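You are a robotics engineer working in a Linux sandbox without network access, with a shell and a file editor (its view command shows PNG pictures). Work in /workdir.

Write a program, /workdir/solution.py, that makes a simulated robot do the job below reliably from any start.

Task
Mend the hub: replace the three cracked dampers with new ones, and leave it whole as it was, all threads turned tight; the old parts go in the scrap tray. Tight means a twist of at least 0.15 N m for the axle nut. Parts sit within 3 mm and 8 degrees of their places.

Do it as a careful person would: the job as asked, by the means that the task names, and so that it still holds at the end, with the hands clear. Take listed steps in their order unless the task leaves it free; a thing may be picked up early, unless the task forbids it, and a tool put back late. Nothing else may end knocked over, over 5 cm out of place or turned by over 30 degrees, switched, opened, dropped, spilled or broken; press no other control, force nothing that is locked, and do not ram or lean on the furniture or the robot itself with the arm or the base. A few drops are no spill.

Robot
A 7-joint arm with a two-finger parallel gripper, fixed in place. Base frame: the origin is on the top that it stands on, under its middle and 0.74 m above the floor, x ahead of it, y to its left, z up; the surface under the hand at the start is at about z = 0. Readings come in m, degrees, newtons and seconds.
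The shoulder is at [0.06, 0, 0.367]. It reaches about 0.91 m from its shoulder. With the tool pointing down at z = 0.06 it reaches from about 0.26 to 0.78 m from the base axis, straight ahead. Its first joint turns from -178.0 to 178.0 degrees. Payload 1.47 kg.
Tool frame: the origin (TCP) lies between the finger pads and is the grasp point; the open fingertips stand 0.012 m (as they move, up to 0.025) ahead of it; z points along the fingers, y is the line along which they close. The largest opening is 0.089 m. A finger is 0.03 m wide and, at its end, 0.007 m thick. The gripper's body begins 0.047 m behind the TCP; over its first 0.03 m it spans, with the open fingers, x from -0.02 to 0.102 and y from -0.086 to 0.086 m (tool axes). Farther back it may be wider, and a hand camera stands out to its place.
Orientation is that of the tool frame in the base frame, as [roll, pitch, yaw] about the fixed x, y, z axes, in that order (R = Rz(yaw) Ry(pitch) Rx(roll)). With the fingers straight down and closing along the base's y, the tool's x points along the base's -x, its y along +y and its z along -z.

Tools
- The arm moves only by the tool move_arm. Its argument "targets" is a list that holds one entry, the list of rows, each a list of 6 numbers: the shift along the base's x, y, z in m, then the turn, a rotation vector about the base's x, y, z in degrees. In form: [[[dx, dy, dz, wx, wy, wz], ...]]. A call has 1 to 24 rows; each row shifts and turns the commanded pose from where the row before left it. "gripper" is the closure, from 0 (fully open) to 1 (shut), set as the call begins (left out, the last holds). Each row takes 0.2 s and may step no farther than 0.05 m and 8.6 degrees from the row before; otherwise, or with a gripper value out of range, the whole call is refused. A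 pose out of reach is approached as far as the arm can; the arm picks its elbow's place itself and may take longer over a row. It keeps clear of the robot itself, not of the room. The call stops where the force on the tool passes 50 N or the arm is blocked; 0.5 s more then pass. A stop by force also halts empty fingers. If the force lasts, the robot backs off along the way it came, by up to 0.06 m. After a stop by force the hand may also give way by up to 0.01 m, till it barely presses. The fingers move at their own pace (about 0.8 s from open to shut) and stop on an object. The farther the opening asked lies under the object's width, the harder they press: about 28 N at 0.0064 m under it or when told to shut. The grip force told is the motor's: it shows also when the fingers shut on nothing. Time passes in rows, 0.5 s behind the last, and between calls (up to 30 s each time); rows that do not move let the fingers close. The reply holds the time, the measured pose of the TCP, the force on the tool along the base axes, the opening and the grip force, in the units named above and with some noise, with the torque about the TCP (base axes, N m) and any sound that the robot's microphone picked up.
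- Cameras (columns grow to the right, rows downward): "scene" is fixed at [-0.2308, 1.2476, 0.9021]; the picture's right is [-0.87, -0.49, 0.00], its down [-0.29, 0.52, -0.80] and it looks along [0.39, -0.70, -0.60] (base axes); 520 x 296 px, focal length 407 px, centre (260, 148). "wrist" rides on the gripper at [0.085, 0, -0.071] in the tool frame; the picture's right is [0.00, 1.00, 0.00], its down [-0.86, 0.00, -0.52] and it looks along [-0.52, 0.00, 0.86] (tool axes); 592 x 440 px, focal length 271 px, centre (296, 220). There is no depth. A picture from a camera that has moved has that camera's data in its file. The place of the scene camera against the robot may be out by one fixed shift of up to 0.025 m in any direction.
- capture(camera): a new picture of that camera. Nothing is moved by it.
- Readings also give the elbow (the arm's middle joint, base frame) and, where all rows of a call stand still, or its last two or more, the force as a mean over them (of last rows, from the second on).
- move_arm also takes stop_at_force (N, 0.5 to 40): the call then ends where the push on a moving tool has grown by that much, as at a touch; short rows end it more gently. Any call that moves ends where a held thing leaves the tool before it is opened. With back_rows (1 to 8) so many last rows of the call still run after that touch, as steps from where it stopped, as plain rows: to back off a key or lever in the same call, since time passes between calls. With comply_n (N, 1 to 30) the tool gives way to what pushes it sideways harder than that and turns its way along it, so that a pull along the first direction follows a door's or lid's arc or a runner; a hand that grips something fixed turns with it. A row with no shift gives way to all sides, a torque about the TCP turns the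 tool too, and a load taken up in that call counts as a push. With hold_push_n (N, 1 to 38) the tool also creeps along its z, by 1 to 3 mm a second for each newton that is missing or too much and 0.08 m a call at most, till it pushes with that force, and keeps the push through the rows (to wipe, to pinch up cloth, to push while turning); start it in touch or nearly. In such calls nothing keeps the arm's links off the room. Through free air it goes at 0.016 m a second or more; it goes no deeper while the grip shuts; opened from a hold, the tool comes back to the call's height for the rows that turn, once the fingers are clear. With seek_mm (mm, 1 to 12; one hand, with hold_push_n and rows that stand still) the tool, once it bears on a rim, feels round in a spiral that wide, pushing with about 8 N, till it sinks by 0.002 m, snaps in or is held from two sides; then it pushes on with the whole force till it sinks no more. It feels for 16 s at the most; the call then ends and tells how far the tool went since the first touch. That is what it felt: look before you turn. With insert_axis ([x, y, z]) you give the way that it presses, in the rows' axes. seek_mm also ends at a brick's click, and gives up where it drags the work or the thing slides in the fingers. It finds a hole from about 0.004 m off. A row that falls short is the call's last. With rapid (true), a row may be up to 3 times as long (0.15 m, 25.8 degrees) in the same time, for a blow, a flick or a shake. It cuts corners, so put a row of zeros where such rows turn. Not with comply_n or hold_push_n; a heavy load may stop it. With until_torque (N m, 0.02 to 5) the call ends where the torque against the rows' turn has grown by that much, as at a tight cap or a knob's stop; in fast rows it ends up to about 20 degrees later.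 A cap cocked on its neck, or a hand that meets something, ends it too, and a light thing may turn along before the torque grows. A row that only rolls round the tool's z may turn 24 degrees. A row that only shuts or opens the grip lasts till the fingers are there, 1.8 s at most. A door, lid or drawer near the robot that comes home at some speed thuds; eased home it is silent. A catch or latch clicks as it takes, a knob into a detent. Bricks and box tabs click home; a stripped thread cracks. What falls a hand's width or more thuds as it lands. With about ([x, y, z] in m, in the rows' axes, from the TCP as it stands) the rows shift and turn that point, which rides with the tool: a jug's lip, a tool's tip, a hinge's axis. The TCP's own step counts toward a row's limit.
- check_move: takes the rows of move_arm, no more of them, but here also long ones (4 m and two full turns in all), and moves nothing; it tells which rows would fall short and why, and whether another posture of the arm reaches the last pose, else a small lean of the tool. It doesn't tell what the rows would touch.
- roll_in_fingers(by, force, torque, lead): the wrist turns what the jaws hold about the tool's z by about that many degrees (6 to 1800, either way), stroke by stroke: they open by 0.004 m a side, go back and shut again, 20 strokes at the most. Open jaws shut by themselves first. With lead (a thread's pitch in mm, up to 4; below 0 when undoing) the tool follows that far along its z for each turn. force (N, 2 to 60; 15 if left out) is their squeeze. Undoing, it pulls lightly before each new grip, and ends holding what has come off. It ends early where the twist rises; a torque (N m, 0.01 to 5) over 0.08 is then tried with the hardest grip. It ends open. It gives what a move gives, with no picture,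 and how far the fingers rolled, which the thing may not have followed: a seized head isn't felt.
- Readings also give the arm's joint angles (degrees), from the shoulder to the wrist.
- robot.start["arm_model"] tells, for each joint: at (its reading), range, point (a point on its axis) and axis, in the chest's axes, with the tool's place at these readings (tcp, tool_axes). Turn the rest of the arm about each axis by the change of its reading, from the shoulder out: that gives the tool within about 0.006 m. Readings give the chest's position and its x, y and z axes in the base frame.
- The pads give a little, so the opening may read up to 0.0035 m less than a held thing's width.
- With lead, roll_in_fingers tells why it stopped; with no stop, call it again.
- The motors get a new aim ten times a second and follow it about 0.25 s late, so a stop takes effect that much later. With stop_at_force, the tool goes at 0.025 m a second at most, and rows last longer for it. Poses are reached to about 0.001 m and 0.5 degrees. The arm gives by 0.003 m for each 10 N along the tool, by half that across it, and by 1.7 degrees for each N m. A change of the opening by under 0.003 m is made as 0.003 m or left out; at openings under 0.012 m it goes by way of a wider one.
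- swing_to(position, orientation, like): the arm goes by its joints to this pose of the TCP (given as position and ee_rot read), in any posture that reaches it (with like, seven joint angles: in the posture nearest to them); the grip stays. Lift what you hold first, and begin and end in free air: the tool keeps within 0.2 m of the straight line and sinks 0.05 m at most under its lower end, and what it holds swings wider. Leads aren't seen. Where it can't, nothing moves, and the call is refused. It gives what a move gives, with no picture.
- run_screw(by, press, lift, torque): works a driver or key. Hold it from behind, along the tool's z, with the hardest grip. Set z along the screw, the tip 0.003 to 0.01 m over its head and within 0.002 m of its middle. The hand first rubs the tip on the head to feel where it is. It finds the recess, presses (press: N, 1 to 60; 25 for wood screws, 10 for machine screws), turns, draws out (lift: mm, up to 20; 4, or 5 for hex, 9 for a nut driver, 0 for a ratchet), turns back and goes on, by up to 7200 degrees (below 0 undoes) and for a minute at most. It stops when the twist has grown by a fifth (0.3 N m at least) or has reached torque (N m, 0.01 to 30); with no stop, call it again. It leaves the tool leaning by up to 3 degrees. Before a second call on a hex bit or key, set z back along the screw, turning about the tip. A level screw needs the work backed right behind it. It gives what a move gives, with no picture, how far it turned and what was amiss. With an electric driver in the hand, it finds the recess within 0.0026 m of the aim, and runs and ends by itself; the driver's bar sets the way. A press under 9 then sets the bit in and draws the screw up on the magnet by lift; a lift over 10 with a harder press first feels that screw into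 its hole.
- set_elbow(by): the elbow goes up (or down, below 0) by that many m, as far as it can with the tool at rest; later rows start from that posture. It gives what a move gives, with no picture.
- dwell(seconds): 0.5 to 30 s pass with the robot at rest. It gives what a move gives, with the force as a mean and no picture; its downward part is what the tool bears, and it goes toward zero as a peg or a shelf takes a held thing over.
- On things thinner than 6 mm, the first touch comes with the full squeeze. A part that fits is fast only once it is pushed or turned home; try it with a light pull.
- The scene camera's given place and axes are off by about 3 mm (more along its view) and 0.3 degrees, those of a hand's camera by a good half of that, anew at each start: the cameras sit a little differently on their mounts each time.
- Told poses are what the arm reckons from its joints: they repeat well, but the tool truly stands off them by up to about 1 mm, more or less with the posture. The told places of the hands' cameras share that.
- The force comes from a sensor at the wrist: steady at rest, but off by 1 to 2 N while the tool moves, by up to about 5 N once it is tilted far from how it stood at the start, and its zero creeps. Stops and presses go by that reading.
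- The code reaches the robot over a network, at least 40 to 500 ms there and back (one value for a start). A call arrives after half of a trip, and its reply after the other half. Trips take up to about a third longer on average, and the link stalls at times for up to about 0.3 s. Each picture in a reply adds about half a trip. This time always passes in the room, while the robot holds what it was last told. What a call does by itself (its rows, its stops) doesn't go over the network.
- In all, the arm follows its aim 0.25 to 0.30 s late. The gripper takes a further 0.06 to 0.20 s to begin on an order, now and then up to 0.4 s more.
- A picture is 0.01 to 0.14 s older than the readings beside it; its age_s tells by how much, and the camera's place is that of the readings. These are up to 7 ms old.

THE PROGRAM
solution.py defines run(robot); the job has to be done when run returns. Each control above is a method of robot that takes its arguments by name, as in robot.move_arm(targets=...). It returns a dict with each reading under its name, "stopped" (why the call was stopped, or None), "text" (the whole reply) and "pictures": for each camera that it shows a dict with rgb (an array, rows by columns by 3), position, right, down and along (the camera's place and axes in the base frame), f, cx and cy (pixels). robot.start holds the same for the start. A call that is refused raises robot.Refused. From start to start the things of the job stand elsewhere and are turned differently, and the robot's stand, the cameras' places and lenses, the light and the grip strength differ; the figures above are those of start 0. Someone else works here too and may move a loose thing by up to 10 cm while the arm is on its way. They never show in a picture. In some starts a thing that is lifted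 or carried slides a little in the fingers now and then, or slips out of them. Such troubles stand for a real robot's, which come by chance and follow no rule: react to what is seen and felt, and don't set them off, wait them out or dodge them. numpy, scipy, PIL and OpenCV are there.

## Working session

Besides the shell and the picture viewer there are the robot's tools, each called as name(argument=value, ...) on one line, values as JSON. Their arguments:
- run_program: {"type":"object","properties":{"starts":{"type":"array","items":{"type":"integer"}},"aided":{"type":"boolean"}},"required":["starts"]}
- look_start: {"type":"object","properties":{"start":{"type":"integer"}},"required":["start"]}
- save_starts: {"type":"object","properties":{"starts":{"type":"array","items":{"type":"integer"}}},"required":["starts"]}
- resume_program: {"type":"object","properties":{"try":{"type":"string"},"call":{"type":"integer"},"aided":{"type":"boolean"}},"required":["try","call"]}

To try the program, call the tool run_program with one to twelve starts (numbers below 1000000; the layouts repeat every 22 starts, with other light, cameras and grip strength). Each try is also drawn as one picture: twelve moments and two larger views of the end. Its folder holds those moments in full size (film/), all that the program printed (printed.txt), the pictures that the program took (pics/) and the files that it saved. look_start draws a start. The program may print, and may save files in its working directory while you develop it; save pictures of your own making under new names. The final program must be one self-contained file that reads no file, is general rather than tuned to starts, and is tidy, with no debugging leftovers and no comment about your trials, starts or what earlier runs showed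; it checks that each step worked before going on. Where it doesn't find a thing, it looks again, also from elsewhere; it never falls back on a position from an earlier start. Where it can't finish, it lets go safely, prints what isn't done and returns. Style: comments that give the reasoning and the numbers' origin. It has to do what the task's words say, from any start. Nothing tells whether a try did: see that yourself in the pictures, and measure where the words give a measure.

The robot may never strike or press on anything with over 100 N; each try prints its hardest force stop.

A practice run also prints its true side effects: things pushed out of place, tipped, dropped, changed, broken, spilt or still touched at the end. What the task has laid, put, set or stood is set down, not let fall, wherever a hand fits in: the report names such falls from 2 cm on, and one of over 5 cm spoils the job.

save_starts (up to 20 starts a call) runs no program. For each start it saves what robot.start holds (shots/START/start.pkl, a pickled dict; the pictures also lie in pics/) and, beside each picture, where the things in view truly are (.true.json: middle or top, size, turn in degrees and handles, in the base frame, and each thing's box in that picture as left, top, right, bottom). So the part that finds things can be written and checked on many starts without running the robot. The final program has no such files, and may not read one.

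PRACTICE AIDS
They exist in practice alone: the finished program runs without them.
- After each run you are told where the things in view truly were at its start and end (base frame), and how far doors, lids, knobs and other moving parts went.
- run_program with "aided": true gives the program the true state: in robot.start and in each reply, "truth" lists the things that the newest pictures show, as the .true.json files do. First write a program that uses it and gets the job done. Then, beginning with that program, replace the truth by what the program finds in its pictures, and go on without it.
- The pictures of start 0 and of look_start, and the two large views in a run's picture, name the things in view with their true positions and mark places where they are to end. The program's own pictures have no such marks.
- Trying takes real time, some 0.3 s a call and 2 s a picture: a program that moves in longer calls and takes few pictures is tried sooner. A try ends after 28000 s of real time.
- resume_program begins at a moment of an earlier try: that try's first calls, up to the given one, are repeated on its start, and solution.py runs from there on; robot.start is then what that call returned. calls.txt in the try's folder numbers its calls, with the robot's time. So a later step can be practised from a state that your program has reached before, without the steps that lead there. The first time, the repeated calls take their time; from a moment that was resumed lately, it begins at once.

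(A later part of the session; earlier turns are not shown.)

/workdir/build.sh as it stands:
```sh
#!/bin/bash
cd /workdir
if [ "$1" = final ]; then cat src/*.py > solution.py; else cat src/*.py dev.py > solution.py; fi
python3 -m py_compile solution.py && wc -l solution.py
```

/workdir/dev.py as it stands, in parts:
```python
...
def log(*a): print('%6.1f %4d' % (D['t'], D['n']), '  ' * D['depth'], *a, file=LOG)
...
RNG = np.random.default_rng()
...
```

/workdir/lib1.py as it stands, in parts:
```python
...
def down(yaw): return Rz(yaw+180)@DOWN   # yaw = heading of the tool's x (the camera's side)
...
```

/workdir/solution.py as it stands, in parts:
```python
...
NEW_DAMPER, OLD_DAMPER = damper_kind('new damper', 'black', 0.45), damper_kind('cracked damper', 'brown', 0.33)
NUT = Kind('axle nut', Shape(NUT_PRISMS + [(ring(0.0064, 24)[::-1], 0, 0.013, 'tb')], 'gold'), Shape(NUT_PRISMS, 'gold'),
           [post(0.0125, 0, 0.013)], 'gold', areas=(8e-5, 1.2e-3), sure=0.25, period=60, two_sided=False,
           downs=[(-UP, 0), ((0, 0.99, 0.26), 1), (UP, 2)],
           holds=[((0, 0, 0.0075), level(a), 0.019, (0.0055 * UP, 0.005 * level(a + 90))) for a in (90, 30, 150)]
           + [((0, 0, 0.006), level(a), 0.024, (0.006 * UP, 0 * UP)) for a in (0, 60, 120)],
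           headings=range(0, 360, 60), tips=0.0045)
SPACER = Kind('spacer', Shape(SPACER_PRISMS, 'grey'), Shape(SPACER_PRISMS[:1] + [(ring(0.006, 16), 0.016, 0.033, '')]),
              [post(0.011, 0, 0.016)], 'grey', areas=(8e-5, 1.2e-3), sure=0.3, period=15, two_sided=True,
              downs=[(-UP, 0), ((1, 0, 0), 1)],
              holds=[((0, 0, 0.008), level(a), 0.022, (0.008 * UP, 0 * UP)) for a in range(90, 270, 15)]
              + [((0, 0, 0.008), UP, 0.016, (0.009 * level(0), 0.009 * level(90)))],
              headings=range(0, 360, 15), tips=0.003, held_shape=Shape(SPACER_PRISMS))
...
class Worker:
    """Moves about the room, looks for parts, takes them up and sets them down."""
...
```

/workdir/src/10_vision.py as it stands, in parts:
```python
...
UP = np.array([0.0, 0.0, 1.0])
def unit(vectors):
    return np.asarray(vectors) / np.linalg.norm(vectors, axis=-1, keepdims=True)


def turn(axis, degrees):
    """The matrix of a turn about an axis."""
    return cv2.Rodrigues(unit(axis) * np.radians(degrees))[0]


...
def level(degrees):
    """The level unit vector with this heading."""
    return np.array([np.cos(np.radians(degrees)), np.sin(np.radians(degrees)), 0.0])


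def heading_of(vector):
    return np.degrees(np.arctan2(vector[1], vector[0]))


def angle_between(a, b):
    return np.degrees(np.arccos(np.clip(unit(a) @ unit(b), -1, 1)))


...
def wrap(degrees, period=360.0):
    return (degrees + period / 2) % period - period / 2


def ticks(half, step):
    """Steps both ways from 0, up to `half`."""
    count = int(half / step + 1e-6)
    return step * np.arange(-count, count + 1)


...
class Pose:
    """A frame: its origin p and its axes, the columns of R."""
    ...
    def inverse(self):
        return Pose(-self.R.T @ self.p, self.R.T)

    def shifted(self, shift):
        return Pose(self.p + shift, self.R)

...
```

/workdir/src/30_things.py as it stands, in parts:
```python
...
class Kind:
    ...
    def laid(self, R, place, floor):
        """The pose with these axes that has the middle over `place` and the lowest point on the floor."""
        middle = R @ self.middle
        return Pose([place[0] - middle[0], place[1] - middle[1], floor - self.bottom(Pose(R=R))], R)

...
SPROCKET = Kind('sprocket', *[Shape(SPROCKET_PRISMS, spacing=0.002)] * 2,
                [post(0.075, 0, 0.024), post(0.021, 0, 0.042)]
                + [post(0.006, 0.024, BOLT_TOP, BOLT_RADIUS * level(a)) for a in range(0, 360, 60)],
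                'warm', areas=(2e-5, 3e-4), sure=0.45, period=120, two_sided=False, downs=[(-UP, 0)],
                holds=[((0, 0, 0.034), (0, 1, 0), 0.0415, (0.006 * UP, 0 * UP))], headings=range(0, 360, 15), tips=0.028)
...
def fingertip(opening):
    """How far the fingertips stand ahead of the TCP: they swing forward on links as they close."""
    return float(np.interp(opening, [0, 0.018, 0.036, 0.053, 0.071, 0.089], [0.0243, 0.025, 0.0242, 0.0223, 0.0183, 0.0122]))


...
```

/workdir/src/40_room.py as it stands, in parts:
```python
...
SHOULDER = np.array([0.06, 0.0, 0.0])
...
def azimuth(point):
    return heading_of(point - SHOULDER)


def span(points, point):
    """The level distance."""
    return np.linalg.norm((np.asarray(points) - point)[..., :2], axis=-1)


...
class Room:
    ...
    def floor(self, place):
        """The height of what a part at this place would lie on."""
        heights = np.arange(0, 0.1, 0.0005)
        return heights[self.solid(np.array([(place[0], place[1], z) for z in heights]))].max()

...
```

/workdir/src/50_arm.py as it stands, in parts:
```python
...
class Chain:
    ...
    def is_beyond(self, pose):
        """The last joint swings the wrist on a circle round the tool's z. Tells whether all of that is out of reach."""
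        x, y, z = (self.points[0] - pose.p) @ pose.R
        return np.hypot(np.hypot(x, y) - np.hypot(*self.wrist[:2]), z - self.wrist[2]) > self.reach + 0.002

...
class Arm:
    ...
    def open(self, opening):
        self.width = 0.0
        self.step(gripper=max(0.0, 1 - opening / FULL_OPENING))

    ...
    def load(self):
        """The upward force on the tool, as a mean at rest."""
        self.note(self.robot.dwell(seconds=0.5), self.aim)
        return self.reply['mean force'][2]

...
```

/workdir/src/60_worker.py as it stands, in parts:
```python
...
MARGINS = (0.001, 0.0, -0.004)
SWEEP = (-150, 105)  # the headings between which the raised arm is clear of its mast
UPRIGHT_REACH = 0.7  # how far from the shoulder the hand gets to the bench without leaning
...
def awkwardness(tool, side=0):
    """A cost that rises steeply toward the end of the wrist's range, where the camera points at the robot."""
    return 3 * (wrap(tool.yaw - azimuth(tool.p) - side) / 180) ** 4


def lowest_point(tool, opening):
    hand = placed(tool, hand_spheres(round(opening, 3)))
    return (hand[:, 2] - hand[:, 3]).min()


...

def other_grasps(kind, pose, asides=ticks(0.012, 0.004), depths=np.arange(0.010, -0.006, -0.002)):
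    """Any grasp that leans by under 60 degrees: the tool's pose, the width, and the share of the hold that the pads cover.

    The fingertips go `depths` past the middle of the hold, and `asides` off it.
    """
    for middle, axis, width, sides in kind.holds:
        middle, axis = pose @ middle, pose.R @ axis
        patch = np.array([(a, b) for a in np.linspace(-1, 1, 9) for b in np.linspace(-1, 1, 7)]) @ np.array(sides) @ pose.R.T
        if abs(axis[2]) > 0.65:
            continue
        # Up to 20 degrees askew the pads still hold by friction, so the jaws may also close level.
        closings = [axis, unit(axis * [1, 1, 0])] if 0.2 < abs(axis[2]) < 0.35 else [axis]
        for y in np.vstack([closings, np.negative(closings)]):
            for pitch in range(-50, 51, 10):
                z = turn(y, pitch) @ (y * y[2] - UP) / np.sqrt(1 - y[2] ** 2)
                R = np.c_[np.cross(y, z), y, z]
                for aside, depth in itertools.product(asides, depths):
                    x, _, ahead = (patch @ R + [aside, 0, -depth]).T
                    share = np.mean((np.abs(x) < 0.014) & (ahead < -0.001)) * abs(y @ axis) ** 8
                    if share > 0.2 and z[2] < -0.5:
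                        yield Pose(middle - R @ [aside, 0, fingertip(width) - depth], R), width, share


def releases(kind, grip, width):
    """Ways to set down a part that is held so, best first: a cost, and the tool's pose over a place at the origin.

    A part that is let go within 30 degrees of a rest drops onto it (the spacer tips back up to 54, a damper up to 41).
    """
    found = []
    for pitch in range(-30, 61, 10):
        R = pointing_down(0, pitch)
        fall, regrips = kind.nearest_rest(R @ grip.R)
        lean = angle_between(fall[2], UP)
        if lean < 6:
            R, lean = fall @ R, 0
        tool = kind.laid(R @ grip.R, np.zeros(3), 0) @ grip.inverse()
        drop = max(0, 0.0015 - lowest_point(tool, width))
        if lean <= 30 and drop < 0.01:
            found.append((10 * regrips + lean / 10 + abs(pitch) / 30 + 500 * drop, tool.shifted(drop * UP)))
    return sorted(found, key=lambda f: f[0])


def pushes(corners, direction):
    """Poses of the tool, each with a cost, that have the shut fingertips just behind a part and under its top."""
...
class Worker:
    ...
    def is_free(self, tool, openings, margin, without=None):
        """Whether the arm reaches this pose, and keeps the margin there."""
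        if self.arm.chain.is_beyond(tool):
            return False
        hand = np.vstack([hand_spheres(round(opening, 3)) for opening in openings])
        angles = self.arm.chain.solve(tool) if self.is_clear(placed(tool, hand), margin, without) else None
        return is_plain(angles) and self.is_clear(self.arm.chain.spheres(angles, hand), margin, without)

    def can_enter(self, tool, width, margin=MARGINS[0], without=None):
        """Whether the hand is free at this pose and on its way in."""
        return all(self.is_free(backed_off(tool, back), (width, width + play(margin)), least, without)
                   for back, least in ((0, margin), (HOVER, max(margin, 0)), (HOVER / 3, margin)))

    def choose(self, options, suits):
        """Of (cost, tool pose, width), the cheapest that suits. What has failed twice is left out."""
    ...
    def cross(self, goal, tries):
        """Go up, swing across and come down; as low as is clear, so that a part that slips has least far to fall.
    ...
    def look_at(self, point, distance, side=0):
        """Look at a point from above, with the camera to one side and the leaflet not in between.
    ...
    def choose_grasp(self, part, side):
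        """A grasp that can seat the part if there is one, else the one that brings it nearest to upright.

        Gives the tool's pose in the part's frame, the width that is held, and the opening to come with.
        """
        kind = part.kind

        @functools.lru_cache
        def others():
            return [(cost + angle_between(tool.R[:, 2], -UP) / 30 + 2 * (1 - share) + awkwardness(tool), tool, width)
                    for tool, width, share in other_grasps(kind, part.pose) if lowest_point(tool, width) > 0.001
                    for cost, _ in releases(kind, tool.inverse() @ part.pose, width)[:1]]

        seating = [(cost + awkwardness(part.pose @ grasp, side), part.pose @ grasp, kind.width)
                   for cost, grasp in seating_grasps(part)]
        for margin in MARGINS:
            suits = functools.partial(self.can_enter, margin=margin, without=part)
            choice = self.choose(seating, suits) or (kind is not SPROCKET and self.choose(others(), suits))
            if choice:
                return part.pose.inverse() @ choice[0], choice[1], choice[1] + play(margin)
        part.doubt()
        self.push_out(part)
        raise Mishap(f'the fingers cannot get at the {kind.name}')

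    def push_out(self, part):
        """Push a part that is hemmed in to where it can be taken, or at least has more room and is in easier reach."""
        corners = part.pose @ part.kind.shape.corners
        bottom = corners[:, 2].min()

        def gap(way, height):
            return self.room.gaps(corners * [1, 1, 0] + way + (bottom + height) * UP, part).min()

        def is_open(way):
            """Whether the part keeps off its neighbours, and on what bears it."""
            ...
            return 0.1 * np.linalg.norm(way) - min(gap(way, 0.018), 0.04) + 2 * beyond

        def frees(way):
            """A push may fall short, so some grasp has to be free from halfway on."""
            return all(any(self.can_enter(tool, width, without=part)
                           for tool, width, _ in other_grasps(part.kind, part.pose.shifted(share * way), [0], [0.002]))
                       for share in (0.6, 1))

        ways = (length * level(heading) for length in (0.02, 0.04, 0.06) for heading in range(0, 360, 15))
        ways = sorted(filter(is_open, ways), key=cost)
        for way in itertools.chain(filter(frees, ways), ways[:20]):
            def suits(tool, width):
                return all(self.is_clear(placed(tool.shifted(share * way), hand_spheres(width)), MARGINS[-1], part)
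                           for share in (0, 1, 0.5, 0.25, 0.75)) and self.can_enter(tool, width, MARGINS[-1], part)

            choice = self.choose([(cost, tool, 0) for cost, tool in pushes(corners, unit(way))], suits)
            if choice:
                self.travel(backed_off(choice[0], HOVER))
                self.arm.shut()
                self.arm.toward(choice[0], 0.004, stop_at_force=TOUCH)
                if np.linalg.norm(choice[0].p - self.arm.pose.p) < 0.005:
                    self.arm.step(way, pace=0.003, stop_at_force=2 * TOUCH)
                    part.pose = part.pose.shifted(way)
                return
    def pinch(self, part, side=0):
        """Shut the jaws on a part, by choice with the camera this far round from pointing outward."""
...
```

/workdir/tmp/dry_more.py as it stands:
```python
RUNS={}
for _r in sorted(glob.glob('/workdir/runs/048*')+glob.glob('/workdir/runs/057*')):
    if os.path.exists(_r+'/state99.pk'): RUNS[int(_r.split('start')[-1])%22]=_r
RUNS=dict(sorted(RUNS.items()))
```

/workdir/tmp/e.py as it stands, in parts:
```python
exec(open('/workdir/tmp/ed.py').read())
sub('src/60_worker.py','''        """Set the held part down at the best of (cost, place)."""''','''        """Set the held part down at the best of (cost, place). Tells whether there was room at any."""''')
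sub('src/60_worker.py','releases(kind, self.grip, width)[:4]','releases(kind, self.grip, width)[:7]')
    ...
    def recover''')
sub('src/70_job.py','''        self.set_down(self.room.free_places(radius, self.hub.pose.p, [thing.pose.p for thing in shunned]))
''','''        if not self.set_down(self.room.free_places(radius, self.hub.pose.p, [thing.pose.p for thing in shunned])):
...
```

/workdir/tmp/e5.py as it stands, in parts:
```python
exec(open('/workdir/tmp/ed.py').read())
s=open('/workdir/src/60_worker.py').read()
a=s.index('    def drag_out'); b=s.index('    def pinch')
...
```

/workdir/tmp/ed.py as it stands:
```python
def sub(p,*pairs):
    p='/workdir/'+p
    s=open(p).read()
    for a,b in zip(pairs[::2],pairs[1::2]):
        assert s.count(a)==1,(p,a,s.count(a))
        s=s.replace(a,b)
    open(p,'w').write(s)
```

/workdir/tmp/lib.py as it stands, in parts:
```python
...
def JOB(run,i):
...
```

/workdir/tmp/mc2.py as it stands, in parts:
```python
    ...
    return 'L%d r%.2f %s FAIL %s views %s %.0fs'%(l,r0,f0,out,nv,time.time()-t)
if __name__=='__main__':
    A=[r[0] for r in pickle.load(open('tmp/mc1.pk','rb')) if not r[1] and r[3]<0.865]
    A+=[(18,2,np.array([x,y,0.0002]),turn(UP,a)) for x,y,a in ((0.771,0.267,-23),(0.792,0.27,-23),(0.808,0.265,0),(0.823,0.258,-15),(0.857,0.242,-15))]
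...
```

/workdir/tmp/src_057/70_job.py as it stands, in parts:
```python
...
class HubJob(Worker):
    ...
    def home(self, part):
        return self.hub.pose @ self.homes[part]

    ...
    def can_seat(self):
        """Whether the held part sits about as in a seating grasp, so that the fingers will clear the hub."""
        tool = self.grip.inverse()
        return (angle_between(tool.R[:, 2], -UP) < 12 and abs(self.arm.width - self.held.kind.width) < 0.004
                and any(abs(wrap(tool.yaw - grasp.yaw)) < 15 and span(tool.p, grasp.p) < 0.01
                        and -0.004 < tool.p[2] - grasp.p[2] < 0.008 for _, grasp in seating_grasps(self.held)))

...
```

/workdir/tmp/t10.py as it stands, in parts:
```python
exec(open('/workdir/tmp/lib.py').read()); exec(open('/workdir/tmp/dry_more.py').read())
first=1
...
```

```bash
cd /workdir && cp tmp/src_057/30_things.py src/30_things.py && cat > tmp/e1.py <<'E'
exec(open('/workdir/tmp/ed.py').read())
s=open('/workdir/src/60_worker.py').read()
a=s.index('def other_grasps'); b=s.index('def releases')
sub('src/60_worker.py', s[a:b], '''def other_grasps(kind, pose, rolls):
    """Any grasp that leans by under 60 degrees: the tool's pose, the width, and the share of the hold that the pads cover.

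    Up to 20 degrees askew the pads still hold by friction: the jaws may close level, or so many `rolls` degrees up or down.
    """
    for middle, axis, width, sides in kind.holds:
        middle, axis = pose @ middle, pose.R @ axis
        patch = np.array([(a, b) for a in np.linspace(-1, 1, 9) for b in np.linspace(-1, 1, 7)]) @ np.array(sides) @ pose.R.T
        faces = patch + np.multiply.outer([-width / 2, width / 2], axis)[:, None]
        if abs(axis[2]) > 0.65:
            continue
        closings = [turn(np.cross(axis, UP), roll) @ axis for roll in rolls]
        if 0.2 < abs(axis[2]) < 0.35:
            closings.append(unit(axis * [1, 1, 0]))
        for y, pitch in itertools.product(np.vstack([closings, np.negative(closings)]), range(-50, 51, 10)):
            z = turn(y, pitch) @ (y * y[2] - UP) / np.sqrt(1 - y[2] ** 2)
            R = np.c_[np.cross(y, z), y, z]
            for aside, depth in itertools.product(ticks(0.012, 0.004), np.arange(0.010, -0.006, -0.002)):
                x, _, ahead = (faces @ R + [aside, 0, -depth]).T
                share = np.mean((np.abs(x) < 0.014) & (ahead < -0.001), axis=0).min() * abs(y @ axis) ** 8
                if share > 0.2 and z[2] < -0.5:
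                    yield Pose(middle - R @ [aside, 0, fingertip(width) - depth], R), width, share


''')
sub('src/60_worker.py', """        def others():
            return [(cost + angle_between(tool.R[:, 2], -UP) / 30 + 2 * (1 - share) + awkwardness(tool), tool, width)
                    for tool, width, share in other_grasps(kind, part.pose) if lowest_point(tool, width) > 0.001
""", """        def others(rolls):
            return [(cost + angle_between(tool.R[:, 2], -UP) / 30 + 2 * (1 - share) + awkwardness(tool), tool, width)
                    for tool, width, share in other_grasps(kind, part.pose, rolls)
                    if not self.arm.chain.is_beyond(tool) and lowest_point(tool, width) > 0.001
""")
sub('src/60_worker.py', """        for margin in MARGINS:
            suits = functools.partial(self.can_enter, margin=margin, without=part)
            choice = self.choose(seating, suits) or (kind is not SPROCKET and self.choose(others(), suits))
""", """        for rolls, margin in itertools.product([(0,), (-15, 15)], MARGINS):
            suits = functools.partial(self.can_enter, margin=margin, without=part)
            choice = self.choose(seating, suits) or (kind is not SPROCKET and self.choose(others(rolls), suits))
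""")
s=open('/workdir/src/60_worker.py').read()
a=s.index('        def frees(way)'); b=s.index('            choice = self.choose([(cost, tool, 0)')
sub('src/60_worker.py', s[a:b], '''        ways = (length * level(heading) for length in (0.02, 0.04, 0.06) for heading in range(0, 360, 15))
        for way in sorted(filter(is_open, ways), key=cost)[:20]:
            def suits(tool, width):
                return self.can_enter(tool, width, MARGINS[-1], part) and all(
                    self.is_free(tool.shifted(share * way), [width], MARGINS[-1], part) for share in (1, 0.5, 0.25, 0.75))

''')
sub('src/60_worker.py', 'to where it can be taken, or at least has more room and is in easier reach', 'to where it has more room and is in easier reach')
sub('src/60_worker.py', "[(cost, tool, 0) for cost, tool in pushes(corners, unit(way))]", "[(*push, 0) for push in pushes(corners, unit(way))]")
E
python3 tmp/e1.py; cat > tmp/mc3.py <<'E'
exec(open('/workdir/tmp/lib.py').read()); exec(open('/workdir/tmp/dry_more.py').read())
from multiprocessing import Pool
class No(Exception): pass
def one(a):
    l,i,p,R=a; job=JOB(RUNS[l],12); part=job.spares[i]; part.pose=Pose(p,R); part.goal=job.home(part); k=part.kind; t=time.time()
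    def po(part): raise No
    job.push_out=po
    try:
        g,w,o=job.choose_grasp(part,0); tool=part.pose@g; r='w%.3f o%.3f lean %.0f roll %.0f low %.4f'%(w,o,180-tool.tilt,90-angle_between(tool.R[:,1],UP),lowest_point(tool,w))
    except No: r='-'
    return 'L%d r%.2f %s %s %.0fs'%(l,span(part.middle,SHOULDER),(job.room.leaflet.pose.inverse()@part.middle)[:2].round(3),r,time.time()-t)
if __name__=='__main__':
    A=[r[0] for r in pickle.load(open('tmp/mc1.pk','rb')) if not r[1] and r[3]<0.865]
    A+=[(18,2,np.array([x,y,0.0002]),turn(UP,a)) for x,y,a in ((0.771,0.267,-23),(0.792,0.27,-23),(0.808,0.265,0),(0.823,0.258,-15),(0.857,0.242,-15))]
    with Pool(2) as P:
        for r in P.imap(one,A): print(r,flush=True)
E
time timeout 400 python3 tmp/mc3.py
```

```text
L1 r0.81 [-0.303  0.037] w0.028 o0.043 lean 33 roll 15 low 0.0026 1s
L1 r0.81 [-0.276  0.069] - 0s
L2 r0.86 [-0.364 -0.093] - 0s
L4 r0.85 [-0.292 -0.112] - 0s
L4 r0.85 [-0.292 -0.1  ] w0.028 o0.033 lean 52 roll 15 low 0.0098 0s
L4 r0.72 [-0.186 -0.175] - 7s
L5 r0.86 [-0.35  -0.241] - 0s
L8 r0.85 [-0.461  0.009] - 0s
L8 r0.85 [-0.434  0.06 ] - 0s
L14 r0.85 [-0.342 -0.151] w0.028 o0.043 lean 52 roll 15 low 0.0115 0s
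L14 r0.84 [-0.338 -0.158] - 0s
L15 r0.85 [-0.295  0.006] - 0s
L15 r0.83 [-0.281 -0.009] w0.028 o0.033 lean 42 roll 15 low 0.0012 0s
L15 r0.85 [-0.307 -0.003] - 0s
L15 r0.80 [-0.253 -0.009] - 1s
L17 r0.84 [-0.314 -0.018] - 0s
L18 r0.85 [-0.347 -0.   ] - 0s
L18 r0.77 [-0.264 -0.008] w0.028 o0.043 lean 15 roll 15 low 0.0041 1s
L19 r0.75 [-0.266 -0.062] w0.028 o0.043 lean 15 roll -15 low 0.0131 3s
L19 r0.76 [-0.275  0.034] - 2s
L19 r0.76 [-0.276  0.075] - 1s
L19 r0.81 [-0.329 -0.01 ] w0.028 o0.033 lean 42 roll -15 low 0.0017 0s
L19 r0.84 [-0.354  0.039] - 0s
L21 r0.82 [-0.332 -0.104] w0.028 o0.043 lean 33 roll -15 low 0.0116 0s
L18 r0.76 [-0.246  0.018] w0.028 o0.043 lean 18 roll 15 low 0.0029 2s
L18 r0.78 [-0.263  0.031] w0.028 o0.043 lean 18 roll 15 low 0.0023 1s
L18 r0.79 [-0.271  0.045] - 1s
L18 r0.81 [-0.277  0.061] - 0s
L18 r0.83 [-0.29   0.096] - 0s
real	0m12.222s
user	0m23.384s
sys	0m0.116s
```

```bash
cd /workdir && sed -i 's/\[(0,), (-15, 15)\]/[(0,), (-16, -8, 8, 16)]/' src/60_worker.py && cat > tmp/mc2.py <<'E'
exec(open('/workdir/tmp/lib.py').read()); exec(open('/workdir/tmp/dry_more.py').read())
from multiprocessing import Pool
def one(a):
    l,i,p,R=a; job=JOB(RUNS[l],12); part=job.spares[i]; part.pose=Pose(p,R); part.goal=job.home(part); arm=job.arm; t=time.time(); rng=np.random.default_rng(1); out=[]
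    job.look=lambda:1; nv=[]
    job.travel=lambda g:None; arm.shut=lambda:0; arm.step=lambda *a,**k:None
    def tw(g,*a,**k): arm.pose=g
    arm.toward=tw; r0=span(part.middle,SHOULDER); f0=(job.room.leaflet.pose.inverse()@part.middle)[:2].round(2); r='FAIL'
    for n in range(4):
        nv.append(sum(bool(job.look_at(part.middle,0.2,s)) for s in (-60,60))); b=part.pose; part.known=True
        try:
            g,w,o=job.choose_grasp(part,0); tool=part.pose@g; r='w%.3f o%.3f lean %.0f roll %.0f low %.4f'%(w,o,180-tool.tilt,90-angle_between(tool.R[:,1],UP),lowest_point(tool,w)); break
        except Mishap: pass
        w=part.pose.p-b.p
        if not w.any(): break
        out.append((round(np.linalg.norm(w),2).item(),round(wrap(heading_of(w)-azimuth(b.p)))))
        part.pose=part.kind.laid(turn(UP,rng.normal(0,20))@b.R,b@part.kind.middle+w*(1-0.005/np.linalg.norm(w)),job.room.floor(part.middle)+0.0002)
    return 'L%d r%.2f %s %s %s views %s %.0fs'%(l,r0,f0,r,out,nv,time.time()-t)
if __name__=='__main__':
    A=[r[0] for r in pickle.load(open('tmp/mc1.pk','rb')) if not r[1] and r[3]<0.865]
    A+=[(18,2,np.array([x,y,0.0002]),turn(UP,a)) for x,y,a in ((0.771,0.267,-23),(0.792,0.27,-23),(0.808,0.265,0),(0.823,0.258,-15),(0.857,0.242,-15))]
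    with Pool(2) as P:
        for r in P.imap(one,A): print(r,flush=True)
E
time timeout 400 python3 tmp/mc2.py
```

```text
L1 r0.81 [-0.3   0.04] w0.028 o0.043 lean 34 roll 16 low 0.0022 [] views [2] 1s
L1 r0.81 [-0.28  0.07] FAIL [(0.04, -144)] views [2, 2] 4s
L2 r0.86 [-0.36 -0.09] FAIL [] views [2] 1s
L4 r0.85 [-0.29 -0.11] FAIL [] views [2] 1s
L4 r0.85 [-0.29 -0.1 ] FAIL [] views [2] 1s
L4 r0.72 [-0.19 -0.18] w0.053 o0.069 lean 8 roll 8 low 0.0102 [] views [2] 6s
L5 r0.86 [-0.35 -0.24] FAIL [(0.02, -48)] views [2, 2] 2s
L8 r0.85 [-0.46  0.01] FAIL [] views [2] 1s
L8 r0.85 [-0.43  0.06] FAIL [] views [2] 1s
L14 r0.85 [-0.34 -0.15] w0.028 o0.043 lean 50 roll 8 low 0.0108 [] views [2] 0s
L14 r0.84 [-0.34 -0.16] FAIL [] views [2] 1s
L15 r0.85 [-0.3   0.01] w0.053 o0.058 lean 50 roll -8 low 0.0061 [] views [2] 0s
L15 r0.83 [-0.28 -0.01] w0.053 o0.069 lean 41 roll -8 low 0.0022 [(0.02, 135)] views [2, 2] 1s
L15 r0.85 [-0.31 -0.  ] FAIL [] views [2] 1s
L15 r0.80 [-0.25 -0.01] w0.053 o0.058 lean 41 roll 8 low 0.0067 [] views [2] 1s
L17 r0.84 [-0.31 -0.02] FAIL [] views [2] 1s
L18 r0.85 [-0.35 -0.  ] FAIL [] views [2] 1s
L18 r0.77 [-0.26 -0.01] w0.028 o0.043 lean 21 roll 8 low 0.0033 [] views [2] 2s
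L19 r0.75 [-0.27 -0.06] w0.028 o0.043 lean 13 roll -8 low 0.0121 [] views [2] 4s
L19 r0.76 [-0.27  0.03] w0.053 o0.058 lean 13 roll 8 low 0.0027 [] views [2] 3s
L19 r0.76 [-0.28  0.08] FAIL [(0.02, 170), (0.02, 169), (0.02, -116)] views [2, 2, 2, 2] 18s
L19 r0.81 [-0.33 -0.01] w0.053 o0.069 lean 41 roll 8 low 0.0022 [] views [2] 1s
L19 r0.84 [-0.35  0.04] FAIL [] views [2] 1s
L21 r0.82 [-0.33 -0.1 ] w0.028 o0.043 lean 41 roll -8 low 0.0124 [] views [2] 1s
L18 r0.76 [-0.25  0.02] w0.028 o0.043 lean 13 roll 8 low 0.0038 [] views [2] 2s
L18 r0.78 [-0.26  0.03] w0.028 o0.043 lean 19 roll 16 low 0.0025 [] views [2] 2s
L18 r0.79 [-0.27  0.05] w0.028 o0.043 lean 13 roll 8 low 0.0018 [(0.06, 145)] views [2, 2] 3s
L18 r0.81 [-0.28  0.06] FAIL [(0.02, -169), (0.02, -153), (0.02, -108)] views [2, 2, 2, 2] 11s
L18 r0.83 [-0.29  0.1 ] FAIL [] views [2] 1s
real	0m36.981s
user	1m10.235s
sys	0m0.128s
```

```bash
cd /workdir && cp src/60_worker.py tmp/w.bak && sed -i 's/range(-50, 51, 10)):/range(-60, 61, 10)):/; s/z\[2\] < -0.5:/z[2] < -0.45:/' src/60_worker.py && time timeout 400 python3 tmp/mc2.py | grep -E "r0.8[3-9]"
```

```text
L2 r0.86 [-0.36 -0.09] FAIL [] views [2] 1s
L4 r0.85 [-0.29 -0.11] FAIL [] views [2] 1s
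L4 r0.85 [-0.29 -0.1 ] FAIL [] views [2] 1s
L5 r0.86 [-0.35 -0.24] FAIL [(0.02, -48)] views [2, 2] 2s
L8 r0.85 [-0.46  0.01] FAIL [] views [2] 1s
L8 r0.85 [-0.43  0.06] FAIL [] views [2] 1s
L14 r0.85 [-0.34 -0.15] w0.028 o0.043 lean 50 roll 8 low 0.0108 [] views [2] 1s
L14 r0.84 [-0.34 -0.16] FAIL [] views [2] 1s
L15 r0.85 [-0.3   0.01] w0.053 o0.058 lean 50 roll -8 low 0.0061 [] views [2] 0s
L15 r0.83 [-0.28 -0.01] w0.053 o0.069 lean 60 roll 0 low 0.0096 [(0.02, 135)] views [2, 2] 1s
L15 r0.85 [-0.31 -0.  ] FAIL [] views [2] 1s
L17 r0.84 [-0.31 -0.02] FAIL [] views [2] 1s
L18 r0.85 [-0.35 -0.  ] FAIL [] views [2] 1s
L19 r0.84 [-0.35  0.04] FAIL [] views [2] 1s
L18 r0.83 [-0.29  0.1 ] FAIL [] views [2] 1s
real	0m41.762s
user	1m19.763s
sys	0m0.134s
```

```bash
cd /workdir && cp tmp/w.bak src/60_worker.py && cat > tmp/e1.py <<'E'
exec(open('/workdir/tmp/ed.py').read())
sub('src/60_worker.py', '''def other_grasps(kind, pose, rolls):
    """Any grasp that leans by under 60 degrees: the tool's pose, the width, and the share of the hold that the pads cover.

    Up to 20 degrees askew the pads still hold by friction: the jaws may close level, or so many `rolls` degrees up or down.
    """
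''', '''def other_grasps(kind, pose, skews):
    """Any grasp that leans by under 60 degrees: the tool's pose, the width, and the share of the hold that the pads cover."""
''')
sub('src/60_worker.py', '''        closings = [turn(np.cross(axis, UP), roll) @ axis for roll in rolls]
''', '''        closings = [turn(UP, sideways) @ turn(np.cross(axis, UP), upward) @ axis for sideways, upward in skews]
        # On a part that leans a little the jaws may also close level.
''')
sub('src/60_worker.py', '''        def others(rolls):''', '''        def others(skews):''')
sub('src/60_worker.py', '''other_grasps(kind, part.pose, rolls)''', '''other_grasps(kind, part.pose, skews)''')
sub('src/60_worker.py', '''for rolls, margin in itertools.product([(0,), (-16, -8, 8, 16)], MARGINS):''', '''for skews, margin in itertools.product(SKEWS, MARGINS):''')
sub('src/60_worker.py', '''others(rolls), suits''', '''others(skews), suits''')
sub('src/60_worker.py', '''SWEEP = (''', '''# How the jaws close against a part's faces, in degrees sideways and upward: square on by choice,
# askew at a pinch. Up to 20 degrees askew the pads still hold by friction.
SKEWS = [((0, 0),), ((0, 8), (0, -8), (0, 16), (0, -16), (16, 0), (-16, 0))]
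SWEEP = (''')
sub('src/70_job.py', '''        return (angle_between(tool.R[:, 2], -UP) < 12 and abs(self.arm.width - self.held.kind.width) < 0.004
''', '''        return (angle_between(tool.R[:, 2], -UP) < 12 and angle_between(tool.R[:, 1], tool.R[:, 1] * [1, 1, 0]) < 5
                and abs(self.arm.width - self.held.kind.width) < 0.004
''')
E
python3 tmp/e1.py;  time timeout 400 python3 tmp/mc2.py
```

```text
L1 r0.81 [-0.3   0.04] w0.028 o0.043 lean 34 roll 16 low 0.0022 [] views [2] 1s
L1 r0.81 [-0.28  0.07] FAIL [(0.04, -144)] views [2, 2] 5s
L2 r0.86 [-0.36 -0.09] FAIL [] views [2] 1s
L4 r0.85 [-0.29 -0.11] FAIL [] views [2] 1s
L4 r0.85 [-0.29 -0.1 ] w0.028 o0.043 lean 50 roll 0 low 0.0115 [] views [2] 0s
L4 r0.72 [-0.19 -0.18] w0.053 o0.069 lean 10 roll 0 low 0.0114 [] views [2] 7s
L5 r0.86 [-0.35 -0.24] FAIL [(0.02, -48)] views [2, 2] 2s
L8 r0.85 [-0.46  0.01] FAIL [] views [2] 1s
L8 r0.85 [-0.43  0.06] FAIL [] views [2] 1s
L14 r0.85 [-0.34 -0.15] w0.028 o0.043 lean 50 roll 0 low 0.0176 [] views [2] 0s
L14 r0.84 [-0.34 -0.16] FAIL [] views [2] 1s
L15 r0.85 [-0.3   0.01] w0.053 o0.058 lean 50 roll -8 low 0.0061 [] views [2] 0s
L15 r0.83 [-0.28 -0.01] w0.053 o0.069 lean 50 roll 0 low 0.0073 [] views [2] 0s
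L15 r0.85 [-0.31 -0.  ] FAIL [] views [2] 1s
L15 r0.80 [-0.25 -0.01] w0.053 o0.058 lean 41 roll 8 low 0.0067 [] views [2] 1s
L17 r0.84 [-0.31 -0.02] FAIL [] views [2] 1s
L18 r0.85 [-0.35 -0.  ] FAIL [] views [2] 1s
L18 r0.77 [-0.26 -0.01] w0.028 o0.043 lean 21 roll 8 low 0.0033 [] views [2] 2s
L19 r0.75 [-0.27 -0.06] w0.028 o0.043 lean 13 roll -8 low 0.0121 [] views [2] 5s
L19 r0.76 [-0.27  0.03] w0.053 o0.058 lean 13 roll 8 low 0.0027 [] views [2] 4s
L19 r0.76 [-0.28  0.08] FAIL [(0.02, 170), (0.02, 169), (0.02, -116)] views [2, 2, 2, 2] 24s
L19 r0.81 [-0.33 -0.01] w0.053 o0.069 lean 40 roll 0 low 0.0031 [] views [2] 1s
L19 r0.84 [-0.35  0.04] FAIL [] views [2] 1s
L21 r0.82 [-0.33 -0.1 ] w0.028 o0.043 lean 40 roll 0 low 0.0121 [] views [2] 1s
L18 r0.76 [-0.25  0.02] w0.028 o0.043 lean 13 roll 8 low 0.0038 [] views [2] 3s
L18 r0.78 [-0.26  0.03] w0.028 o0.043 lean 19 roll 16 low 0.0025 [] views [2] 2s
L18 r0.79 [-0.27  0.05] w0.028 o0.043 lean 13 roll 8 low 0.0018 [(0.06, 145)] views [2, 2] 4s
L18 r0.81 [-0.28  0.06] FAIL [(0.02, -169), (0.02, -153), (0.02, -108)] views [2, 2, 2, 2] 14s
L18 r0.83 [-0.29  0.1 ] FAIL [] views [2] 1s
real	0m44.043s
user	1m25.773s
sys	0m0.098s
```

```bash
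cd /workdir && cat > devcfg.py <<'E'
_cg = Worker.choose_grasp
def _cg2(self, part, side):
    global SKEWS, seating_grasps
    if part.kind in (NEW_DAMPER, NUT, SPACER) and not part.fitted and not getattr(part, 'skewed', 0):
        part.skewed = 1
        old = SKEWS, seating_grasps, part.kind.holds
        sk = SKEWS[1][RNG.integers(6)]; SKEWS = [(sk,)]
        if part.kind is NEW_DAMPER: part.kind.holds = [part.kind.holds[RNG.integers(2)]]
        log('SKEW', part.kind.name, sk, part.kind.holds[0][2])
        seating_grasps = lambda part: []
        try: return _cg(self, part, side)
        finally: SKEWS, seating_grasps, part.kind.holds = old
    return _cg(self, part, side)
Worker.choose_grasp = _cg2
E
./build.sh && python3 -c "import ast;ast.parse(open('solution.py').read())"
```

```text
2139 solution.py
```

run_program(starts=[6244,2,4,19], aided=true)

```text
start 6244: the program ran to its end; ended at 1451 s after 532 calls; force stops 0; side effects: none; picture: runs/059_start6244/film.png
truly, at the start (base frame, m): rear hub middle [0.462, 0.233, 0.066], turned -126.0 degrees; rear sprocket middle [0.462, 0.233, 0.077], turned -36.0 degrees; spacer collar middle [0.462, 0.233, 0.106], turned -126.0 degrees; new damper middle [0.772, 0.343, 0.019], turned 19.0 degrees; new damper middle [0.586, 0.409, 0.021], turned -68.0 degrees; new damper middle [0.596, 0.28, 0.021], turned 98.0 degrees; axle nut middle [0.462, 0.233, 0.12], turned -126.0 degrees; hub scrap top [0.322, 0.068, 0.004], turned -132.0 degrees
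truly, at the end (base frame, m): rear hub middle [0.462, 0.233, 0.066], turned -126.0 degrees; rear sprocket middle [0.416, 0.52, 0.021], turned -4.0 degrees; spacer collar middle [0.295, 0.25, 0.008], turned -103.0 degrees; new damper middle [0.784, 0.224, 0.012], turned 29.0 degrees; new damper middle [0.466, 0.269, 0.058], turned 84.0 degrees; new damper middle [0.429, 0.218, 0.058], turned -156.0 degrees; axle nut middle [0.386, 0.371, 0.007], turned -11.0 degrees; cracked damper middle [0.323, 0.009, 0.016], turned -28.0 degrees; cracked damper middle [0.363, 0.114, 0.016], turned 41.0 degrees; cracked damper middle [0.332, 0.08, 0.016], turned -164.0 degrees; hub scrap top [0.322, 0.068, 0.004], turned -132.0 degrees
ating(part)
    ~~~~~~~~~~~~~~~~~~~~~^^^^^^
  File "solution.py", line 2060, in g
    r = f(self, *a, **k)
  File "solution.py", line 1790, in take_for_seating
    self.take(part)
    ~~~~~~~~~^^^^^^
  File "solution.py", line 1729, in take
    self.pinch(part)
    ~~~~~~~~~~^^^^^^
  File "solution.py", line 2060, in g
    r = f(self, *a, **k)
  File "solution.py", line 1481, in pinch
    grasp, width, opening = self.choose_grasp(part, side)
                            ~~~~~~~~~~~~~~~~~^^^^^^^^^^^^
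  File "solution.py", line 2067, in g
    if len(D['notes']) > 4 and len({n.split(': ')[-1] for n in D['notes'][-5:]}) == 1 and 'get at' not in str(e) or time.time() - T0 > 2400: raise RuntimeError('stuck')
                                                                                                                                             ^^^^^^^^^^^^^^^^^^^^^^^^^^^
RuntimeError: stuck

539s #271 confirm: the new damper is not where it was; 588s #287 choose_grasp: the fingers cannot get at the new damper

start 2: the program ran to its end; ended at 1016 s after 537 calls; force stops 0; side effects: none; picture: runs/059_start2/film.png
truly, at the start (base frame, m): rear hub middle [0.508, 0.149, 0.066], turned -133.0 degrees; rear sprocket middle [0.508, 0.149, 0.077], turned -43.0 degrees; spacer collar middle [0.508, 0.149, 0.106], turned -133.0 degrees; new damper middle [0.651, 0.229, 0.021], turned -66.0 degrees; new damper middle [0.701, 0.184, 0.021], turned -57.0 degrees; new damper middle [0.844, 0.262, 0.014], turned -141.0 degrees; axle nut middle [0.508, 0.149, 0.12], turned -133.0 degrees; hub scrap top [0.361, 0.001, 0.004], turned -137.0 degrees; scrap tray middle [0.361, 0.001, 0.018], turned -137.0 degrees; leaflet middle [0.704, -0.038, 0.133], turned -138.0 degrees
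truly, at the end (base frame, m): rear hub middle [0.508, 0.149, 0.066], turned -133.0 degrees; rear sprocket middle [0.508, 0.15, 0.077], turned -43.0 degrees; spacer collar middle [0.508, 0.15, 0.106], turned -135.0 degrees; axle nut middle [0.508, 0.149, 0.12], turned 112.0 degrees; cracked damper middle [0.371, 0.035, 0.016], turned 6.0 degrees; cracked damper middle [0.321, -0.04, 0.016], turned 1.0 degrees; cracked damper middle [0.407, 0.041, 0.016], turned -173.0 degrees; hub scrap top [0.361, 0.001, 0.004], turned -137.0 degrees; scrap tray middle [0.361, 0.001, 0.018], turned -137.0 degrees; leaflet middle [0.704, -0.038, 0.133], turned -138.0 degrees
MENDED
200s #97 set_down: the part slipped; 594s #313 choose_grasp: the fingers cannot get at the new damper

start 4: the program ran to its end; ended at 793 s after 452 calls; force stops 0; side effects: none; picture: runs/059_start4/film.png
truly, at the start (base frame, m): rear hub middle [0.561, 0.104, 0.066], turned -154.0 degrees; rear sprocket middle [0.561, 0.104, 0.077], turned -64.0 degrees; spacer collar middle [0.561, 0.104, 0.106], turned -154.0 degrees; new damper middle [0.783, 0.329, 0.021], turned -66.0 degrees; new damper middle [0.643, 0.259, 0.021], turned -167.0 degrees; new damper middle [0.707, 0.338, 0.021], turned 161.0 degrees; axle nut middle [0.561, 0.104, 0.12], turned -154.0 degrees; hub scrap top [0.378, -0.011, 0.004], turned -139.0 degrees; scrap tray middle [0.378, -0.011, 0.018], turned -139.0 degrees
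truly, at the end (base frame, m): rear hub middle [0.561, 0.104, 0.066], turned -154.0 degrees; rear sprocket middle [0.561, 0.103, 0.077], turned -65.0 degrees; cracked damper middle [0.389, 0.023, 0.016], turned 4.0 degrees; cracked damper middle [0.334, -0.05, 0.016], turned 5.0 degrees; cracked damper middle [0.425, 0.028, 0.016], turned -176.0 degrees; hub scrap top [0.378, -0.011, 0.004], turned -139.0 degrees; scrap tray middle [0.378, -0.011, 0.018], turned -139.0 degrees
MENDED
451s #268 choose_grasp: the fingers cannot get at the new damper; 556s #323 choose_grasp: the fingers cannot get at the spacer; 616s #359 choose_grasp: the fingers cannot get at the axle nut

start 19: the program ran to its end; ended at 812 s after 470 calls; force stops 0; side effects: none; picture: runs/059_start19/film.png
truly, at the start (base frame, m): rear hub middle [0.22, 0.49, 0.066], turned -120.0 degrees; rear sprocket middle [0.22, 0.49, 0.077], turned -30.0 degrees; spacer collar middle [0.22, 0.49, 0.106], turned -120.0 degrees; new damper middle [0.427, 0.59, 0.021], turned 10.0 degrees; new damper middle [0.573, 0.562, 0.019], turned 6.0 degrees; new damper middle [0.475, 0.544, 0.021], turned 108.0 degrees; axle nut middle [0.22, 0.49, 0.12], turned -120.0 degrees; hub scrap top [0.11, 0.307, 0.004], turned -130.0 degrees; scrap tray middle [0.11, 0.307, 0.018], turned -130.0 degrees
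truly, at the end (base frame, m): rear hub middle [0.22, 0.49, 0.066], turned -120.0 degrees; rear sprocket middle [0.22, 0.49, 0.077], turned -30.0 degrees; spacer collar middle [0.22, 0.49, 0.106], turned -124.0 degrees; axle nut middle [0.22, 0.49, 0.12], turned 106.0 degrees; cracked damper middle [0.05, 0.301, 0.016], turned -73.0 degrees; cracked damper middle [0.073, 0.263, 0.016], turned 87.0 degrees; cracked damper middle [0.149, 0.355, 0.016], turned -105.0 degrees; hub scrap top [0.11, 0.307, 0.004], turned -130.0 degrees; scrap tray middle [0.11, 0.307, 0.018], turned -130.0 degrees; leaflet middle [0.466, 0.279, 0.133], turned -133.0 degrees
MENDED
568s #340 choose_grasp: the fingers cannot get at the spacer; 635s #378 pinch: the jaws missed the axle nut
```

```bash
cd /workdir; cat tmp/lg.sh tmp/ev.sh; awk '$2>=262' runs/059_start6244/log.txt | grep -v ' \. \|capture\|best_fit' | cut -c1-170 | head -70; for r in 2 4 19; do grep -h -A45 SKEW runs/059_start$r/log.txt | grep -E 'SKEW|= \(.*rate|MISHAP' | cut -c1-170 | awk '/SKEW/{n=0} {if(n++<2)print}'; done
```

```text
#!/bin/bash
# lg.sh run from to : compact log between call numbers
awk -v a=$2 -v b=$3 '$2>=a && $2<=b' /workdir/runs/$1/log.txt | grep -v " travel$" | grep -v "capture$" | sed -E 's/^ *[0-9.]+ +//; s/  +/ /g; s/ e \[[^]]*\]//; s/ Mz [-0-9.]+//; s/move_arm //; s/ \[0. 0. 0.\]//g; s/stop_at_force/saf/' | sed -E "s/ \{.position.*//; s/; the commanded.*//; s/ F \[([^]]*)\]/ F\[\1\]/" | cut -c1-${4:-170}
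#!/bin/bash
# ev.sh run from to : only events
/workdir/tmp/lg.sh $1 $2 $3 ${4:-150} | grep -E "STEP|MISHAP|DROP|REFUSED|TRUTH|choose_grasp|= \(.*w 0|push_out|set_down|find |let_go|can_seat|= (True|False)$|above goal" | grep -v " choose_grasp"
 525.0  263      measure_grip
 525.0  263        = (7.72 0.10 38.65 | [-0.2  0.   0.1]) rate 0.48 TRUTH d=[-1.1  0.3 -0.4] yaw -156.0 tilt 0
 525.0  263      can_seat
 525.0  263        = True
 530.9  265      = above goal -0.3
 530.9  265    let_go
 534.1  267      = 
 534.1  268    is_fitted new damper
 534.1  268      = True (428.0 218.1 46.0 | y-156.3 t0.0) TRUTH d=[-1.   0.1 -0.2] yaw -156.0 tilt 0
 534.1  268  #### STEP 14 fit a new damper
 534.1  268  fit_part new damper
 534.1  268    locate_part new damper
 534.1  268    take_for_seating new damper
 534.1  268      pinch new damper
 534.1  268        choose_grasp new damper 0
 534.1  268          SKEW new damper (0, 8) 0.053
 534.1  268          = (6.7 5.6 31.4 | y10.1 t138.0) w 0.053 open 0.069
 538.8  270        confirm new damper
 538.8  271          MISHAP the new damper is not where it was
 538.8  271  recover
 541.1  272  locate_hub
 547.6  276    = (461.6 232.8 0.0 | y83.7 t0.0)
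 547.6  276  fit_part new damper
 547.6  276    locate_part new damper
 547.6  276      find new damper
 553.2  278        examine [0.763 0.265 0.012] 0.0
 560.6  282          = rating 0.68 (762.5 266.3 0.0 | y6.7 t0.0) TRUTH d=[-0.5  0.3 -0.1] yaw 7.0 tilt 0
 560.6  282        =  (762.5 266.3 0.0 | y6.7 t0.0) TRUTH d=[-0.5  0.3 -0.1] yaw 7.0 tilt 0
 560.6  282    take_for_seating new damper
 560.6  282      pinch new damper
 560.6  282        choose_grasp new damper 0
 560.6  282          push_out new damper
 588.5  287          MISHAP the fingers cannot get at the new damper
 588.5  287  recover
 591.3  289  locate_hub
 601.2  294    = (461.6 232.8 0.0 | y83.7 t0.0)
 601.2  294  fit_part new damper
 601.2  294    locate_part new damper
 601.2  294      find new damper
 606.9  296        examine [0.775 0.251 0.012] 0.0
 614.1  300          = rating 0.72 (774.6 253.9 0.0 | y8.3 t0.0) TRUTH d=[-0.4  0.9 -0.1] yaw 8.0 tilt 0
 614.1  300        =  (774.6 253.9 0.0 | y8.3 t0.0) TRUTH d=[-0.4  0.9 -0.1] yaw 8.0 tilt 0
 614.1  300    take_for_seating new damper
 614.1  300      pinch new damper
 614.1  300        choose_grasp new damper 0
 614.1  300          push_out new damper
 638.8  305          MISHAP the fingers cannot get at the new damper
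 638.8  305  recover
 641.6  307  locate_hub
 650.3  312    = (461.6 232.8 0.0 | y83.7 t0.0)
 650.3  312  fit_part new damper
 650.3  312    locate_part new damper
 650.3  312      find new damper
 656.6  314        examine [0.787 0.24  0.012] 0.0
 662.4  318          = rating 0.74 (787.1 242.9 0.0 | y9.1 t0.0) TRUTH d=[-0.9  0.9 -0.1] yaw 9.0 tilt 0
 662.4  318        =  (787.1 242.9 0.0 | y9.1 t0.0) TRUTH d=[-0.9  0.9 -0.1] yaw 9.0 tilt 0
 662.4  318    take_for_seating new damper
 662.4  318      pinch new damper
 662.4  318        choose_grasp new damper 0
 662.4  318          push_out new damper
 686.8  323          MISHAP the fingers cannot get at the new damper
 686.8  323  recover
 689.6  325  locate_hub
 699.2  330    = (461.6 232.8 0.0 | y83.7 t0.0)
 699.2  330  fit_part new damper
 699.2  330    locate_part new damper
 699.2  330      find new damper
 705.4  332        examine [0.784 0.222 0.012] 0.0
 711.1  336          = rating 0.74 (783.5 224.1 0.0 | y28.7 t0.0) TRUTH d=[-0.5  0.1 -0.1] yaw 29.0 tilt 0
 711.1  336        =  (783.5 224.1 0.0 | y28.7 t0.0) TRUTH d=[-0.5  0.1 -0.1] yaw 29.0 tilt 0
 408.8  212          SKEW new damper (0, -8) 0.0275
 425.2  222          = (-3.58 1.49 30.30 | [-8.  -0.5  0.1]) rate 0.81 TRUTH d=[ 0.7  1.1 -0.1] yaw -66.0 tilt 0
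 517.6  273          SKEW new damper (0, -8) 0.053
 531.7  281          = (-4.39 -2.00 32.92 | [ 8.3 -0.7 -0.1]) rate 0.86 TRUTH d=[-0.6  1.  -0.8] yaw -57.0 tilt 1
 579.5  307          SKEW new damper (0, -16) 0.053
 594.1  313          MISHAP the fingers cannot get at the new damper
 764.6  402          SKEW spacer (0, 8) 0.022
 786.2  412          = (-12.92 -1.29 31.52 | [ 7.8 -0.6 -0. ]) rate 0.49 TRUTH d=[0.8 0.7 0. ] yaw -115.0 tilt 3
 825.7  439          SKEW axle nut (0, -8) 0.019
 841.0  448          = (-8.38 0.10 24.29 | [ 2.4 54.9  6.7]) rate 0.74 TRUTH d=[ 0.4  0.8 -1. ] yaw 91.0 tilt 105
 331.8  192          SKEW new damper (0, 8) 0.053
 346.2  202          = (-9.23 -1.91 33.11 | [  8.1 -19.1   1.4]) rate 0.83 TRUTH d=[ 0.1  0.6 -0.2] yaw 161.0 tilt 0
 385.1  228          SKEW new damper (-16, 0) 0.0275
 397.4  236          = (0.22 -0.58 33.87 | [  0.2 -20.3  -0.2]) rate 0.81 TRUTH d=[-0.1  1.2 -0. ] yaw -66.0 tilt 0
 438.9  264          SKEW new damper (0, -16) 0.053
 451.4  268          MISHAP the fingers cannot get at the new damper
 542.8  318          SKEW spacer (0, 16) 0.022
 556.2  323          MISHAP the fingers cannot get at the spacer
 603.0  354          SKEW axle nut (0, -16) 0.019
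 616.4  359          MISHAP the fingers cannot get at the axle nut
 341.6  200          SKEW new damper (0, 8) 0.0275
 356.5  210          = (-3.36 -1.88 29.62 | [ 7.9 -0.4  0.1]) rate 0.81 TRUTH d=[-0.4  1.   0.3] yaw 10.0 tilt 0
 393.9  236          SKEW new damper (0, -8) 0.053
 405.9  244          = (-19.70 -2.02 33.16 | [ 8.4 -0.1 -0.2]) rate 0.91 TRUTH d=[-0.1  0.2 -0.1] yaw 108.0 tilt 0
 443.4  270          SKEW new damper (0, 16) 0.053
 459.4  279          = (-25.95 -2.72 17.31 | [  7.4 -65.1  18.6]) rate 0.80 TRUTH d=[ 0.6 -0.4  0.2] yaw 6.0 tilt 20
 555.0  335          SKEW spacer (0, 16) 0.022
 568.5  340          MISHAP the fingers cannot get at the spacer
 620.6  371          SKEW axle nut (16, 0) 0.019
 634.6  378        MISHAP the jaws missed the axle nut
```

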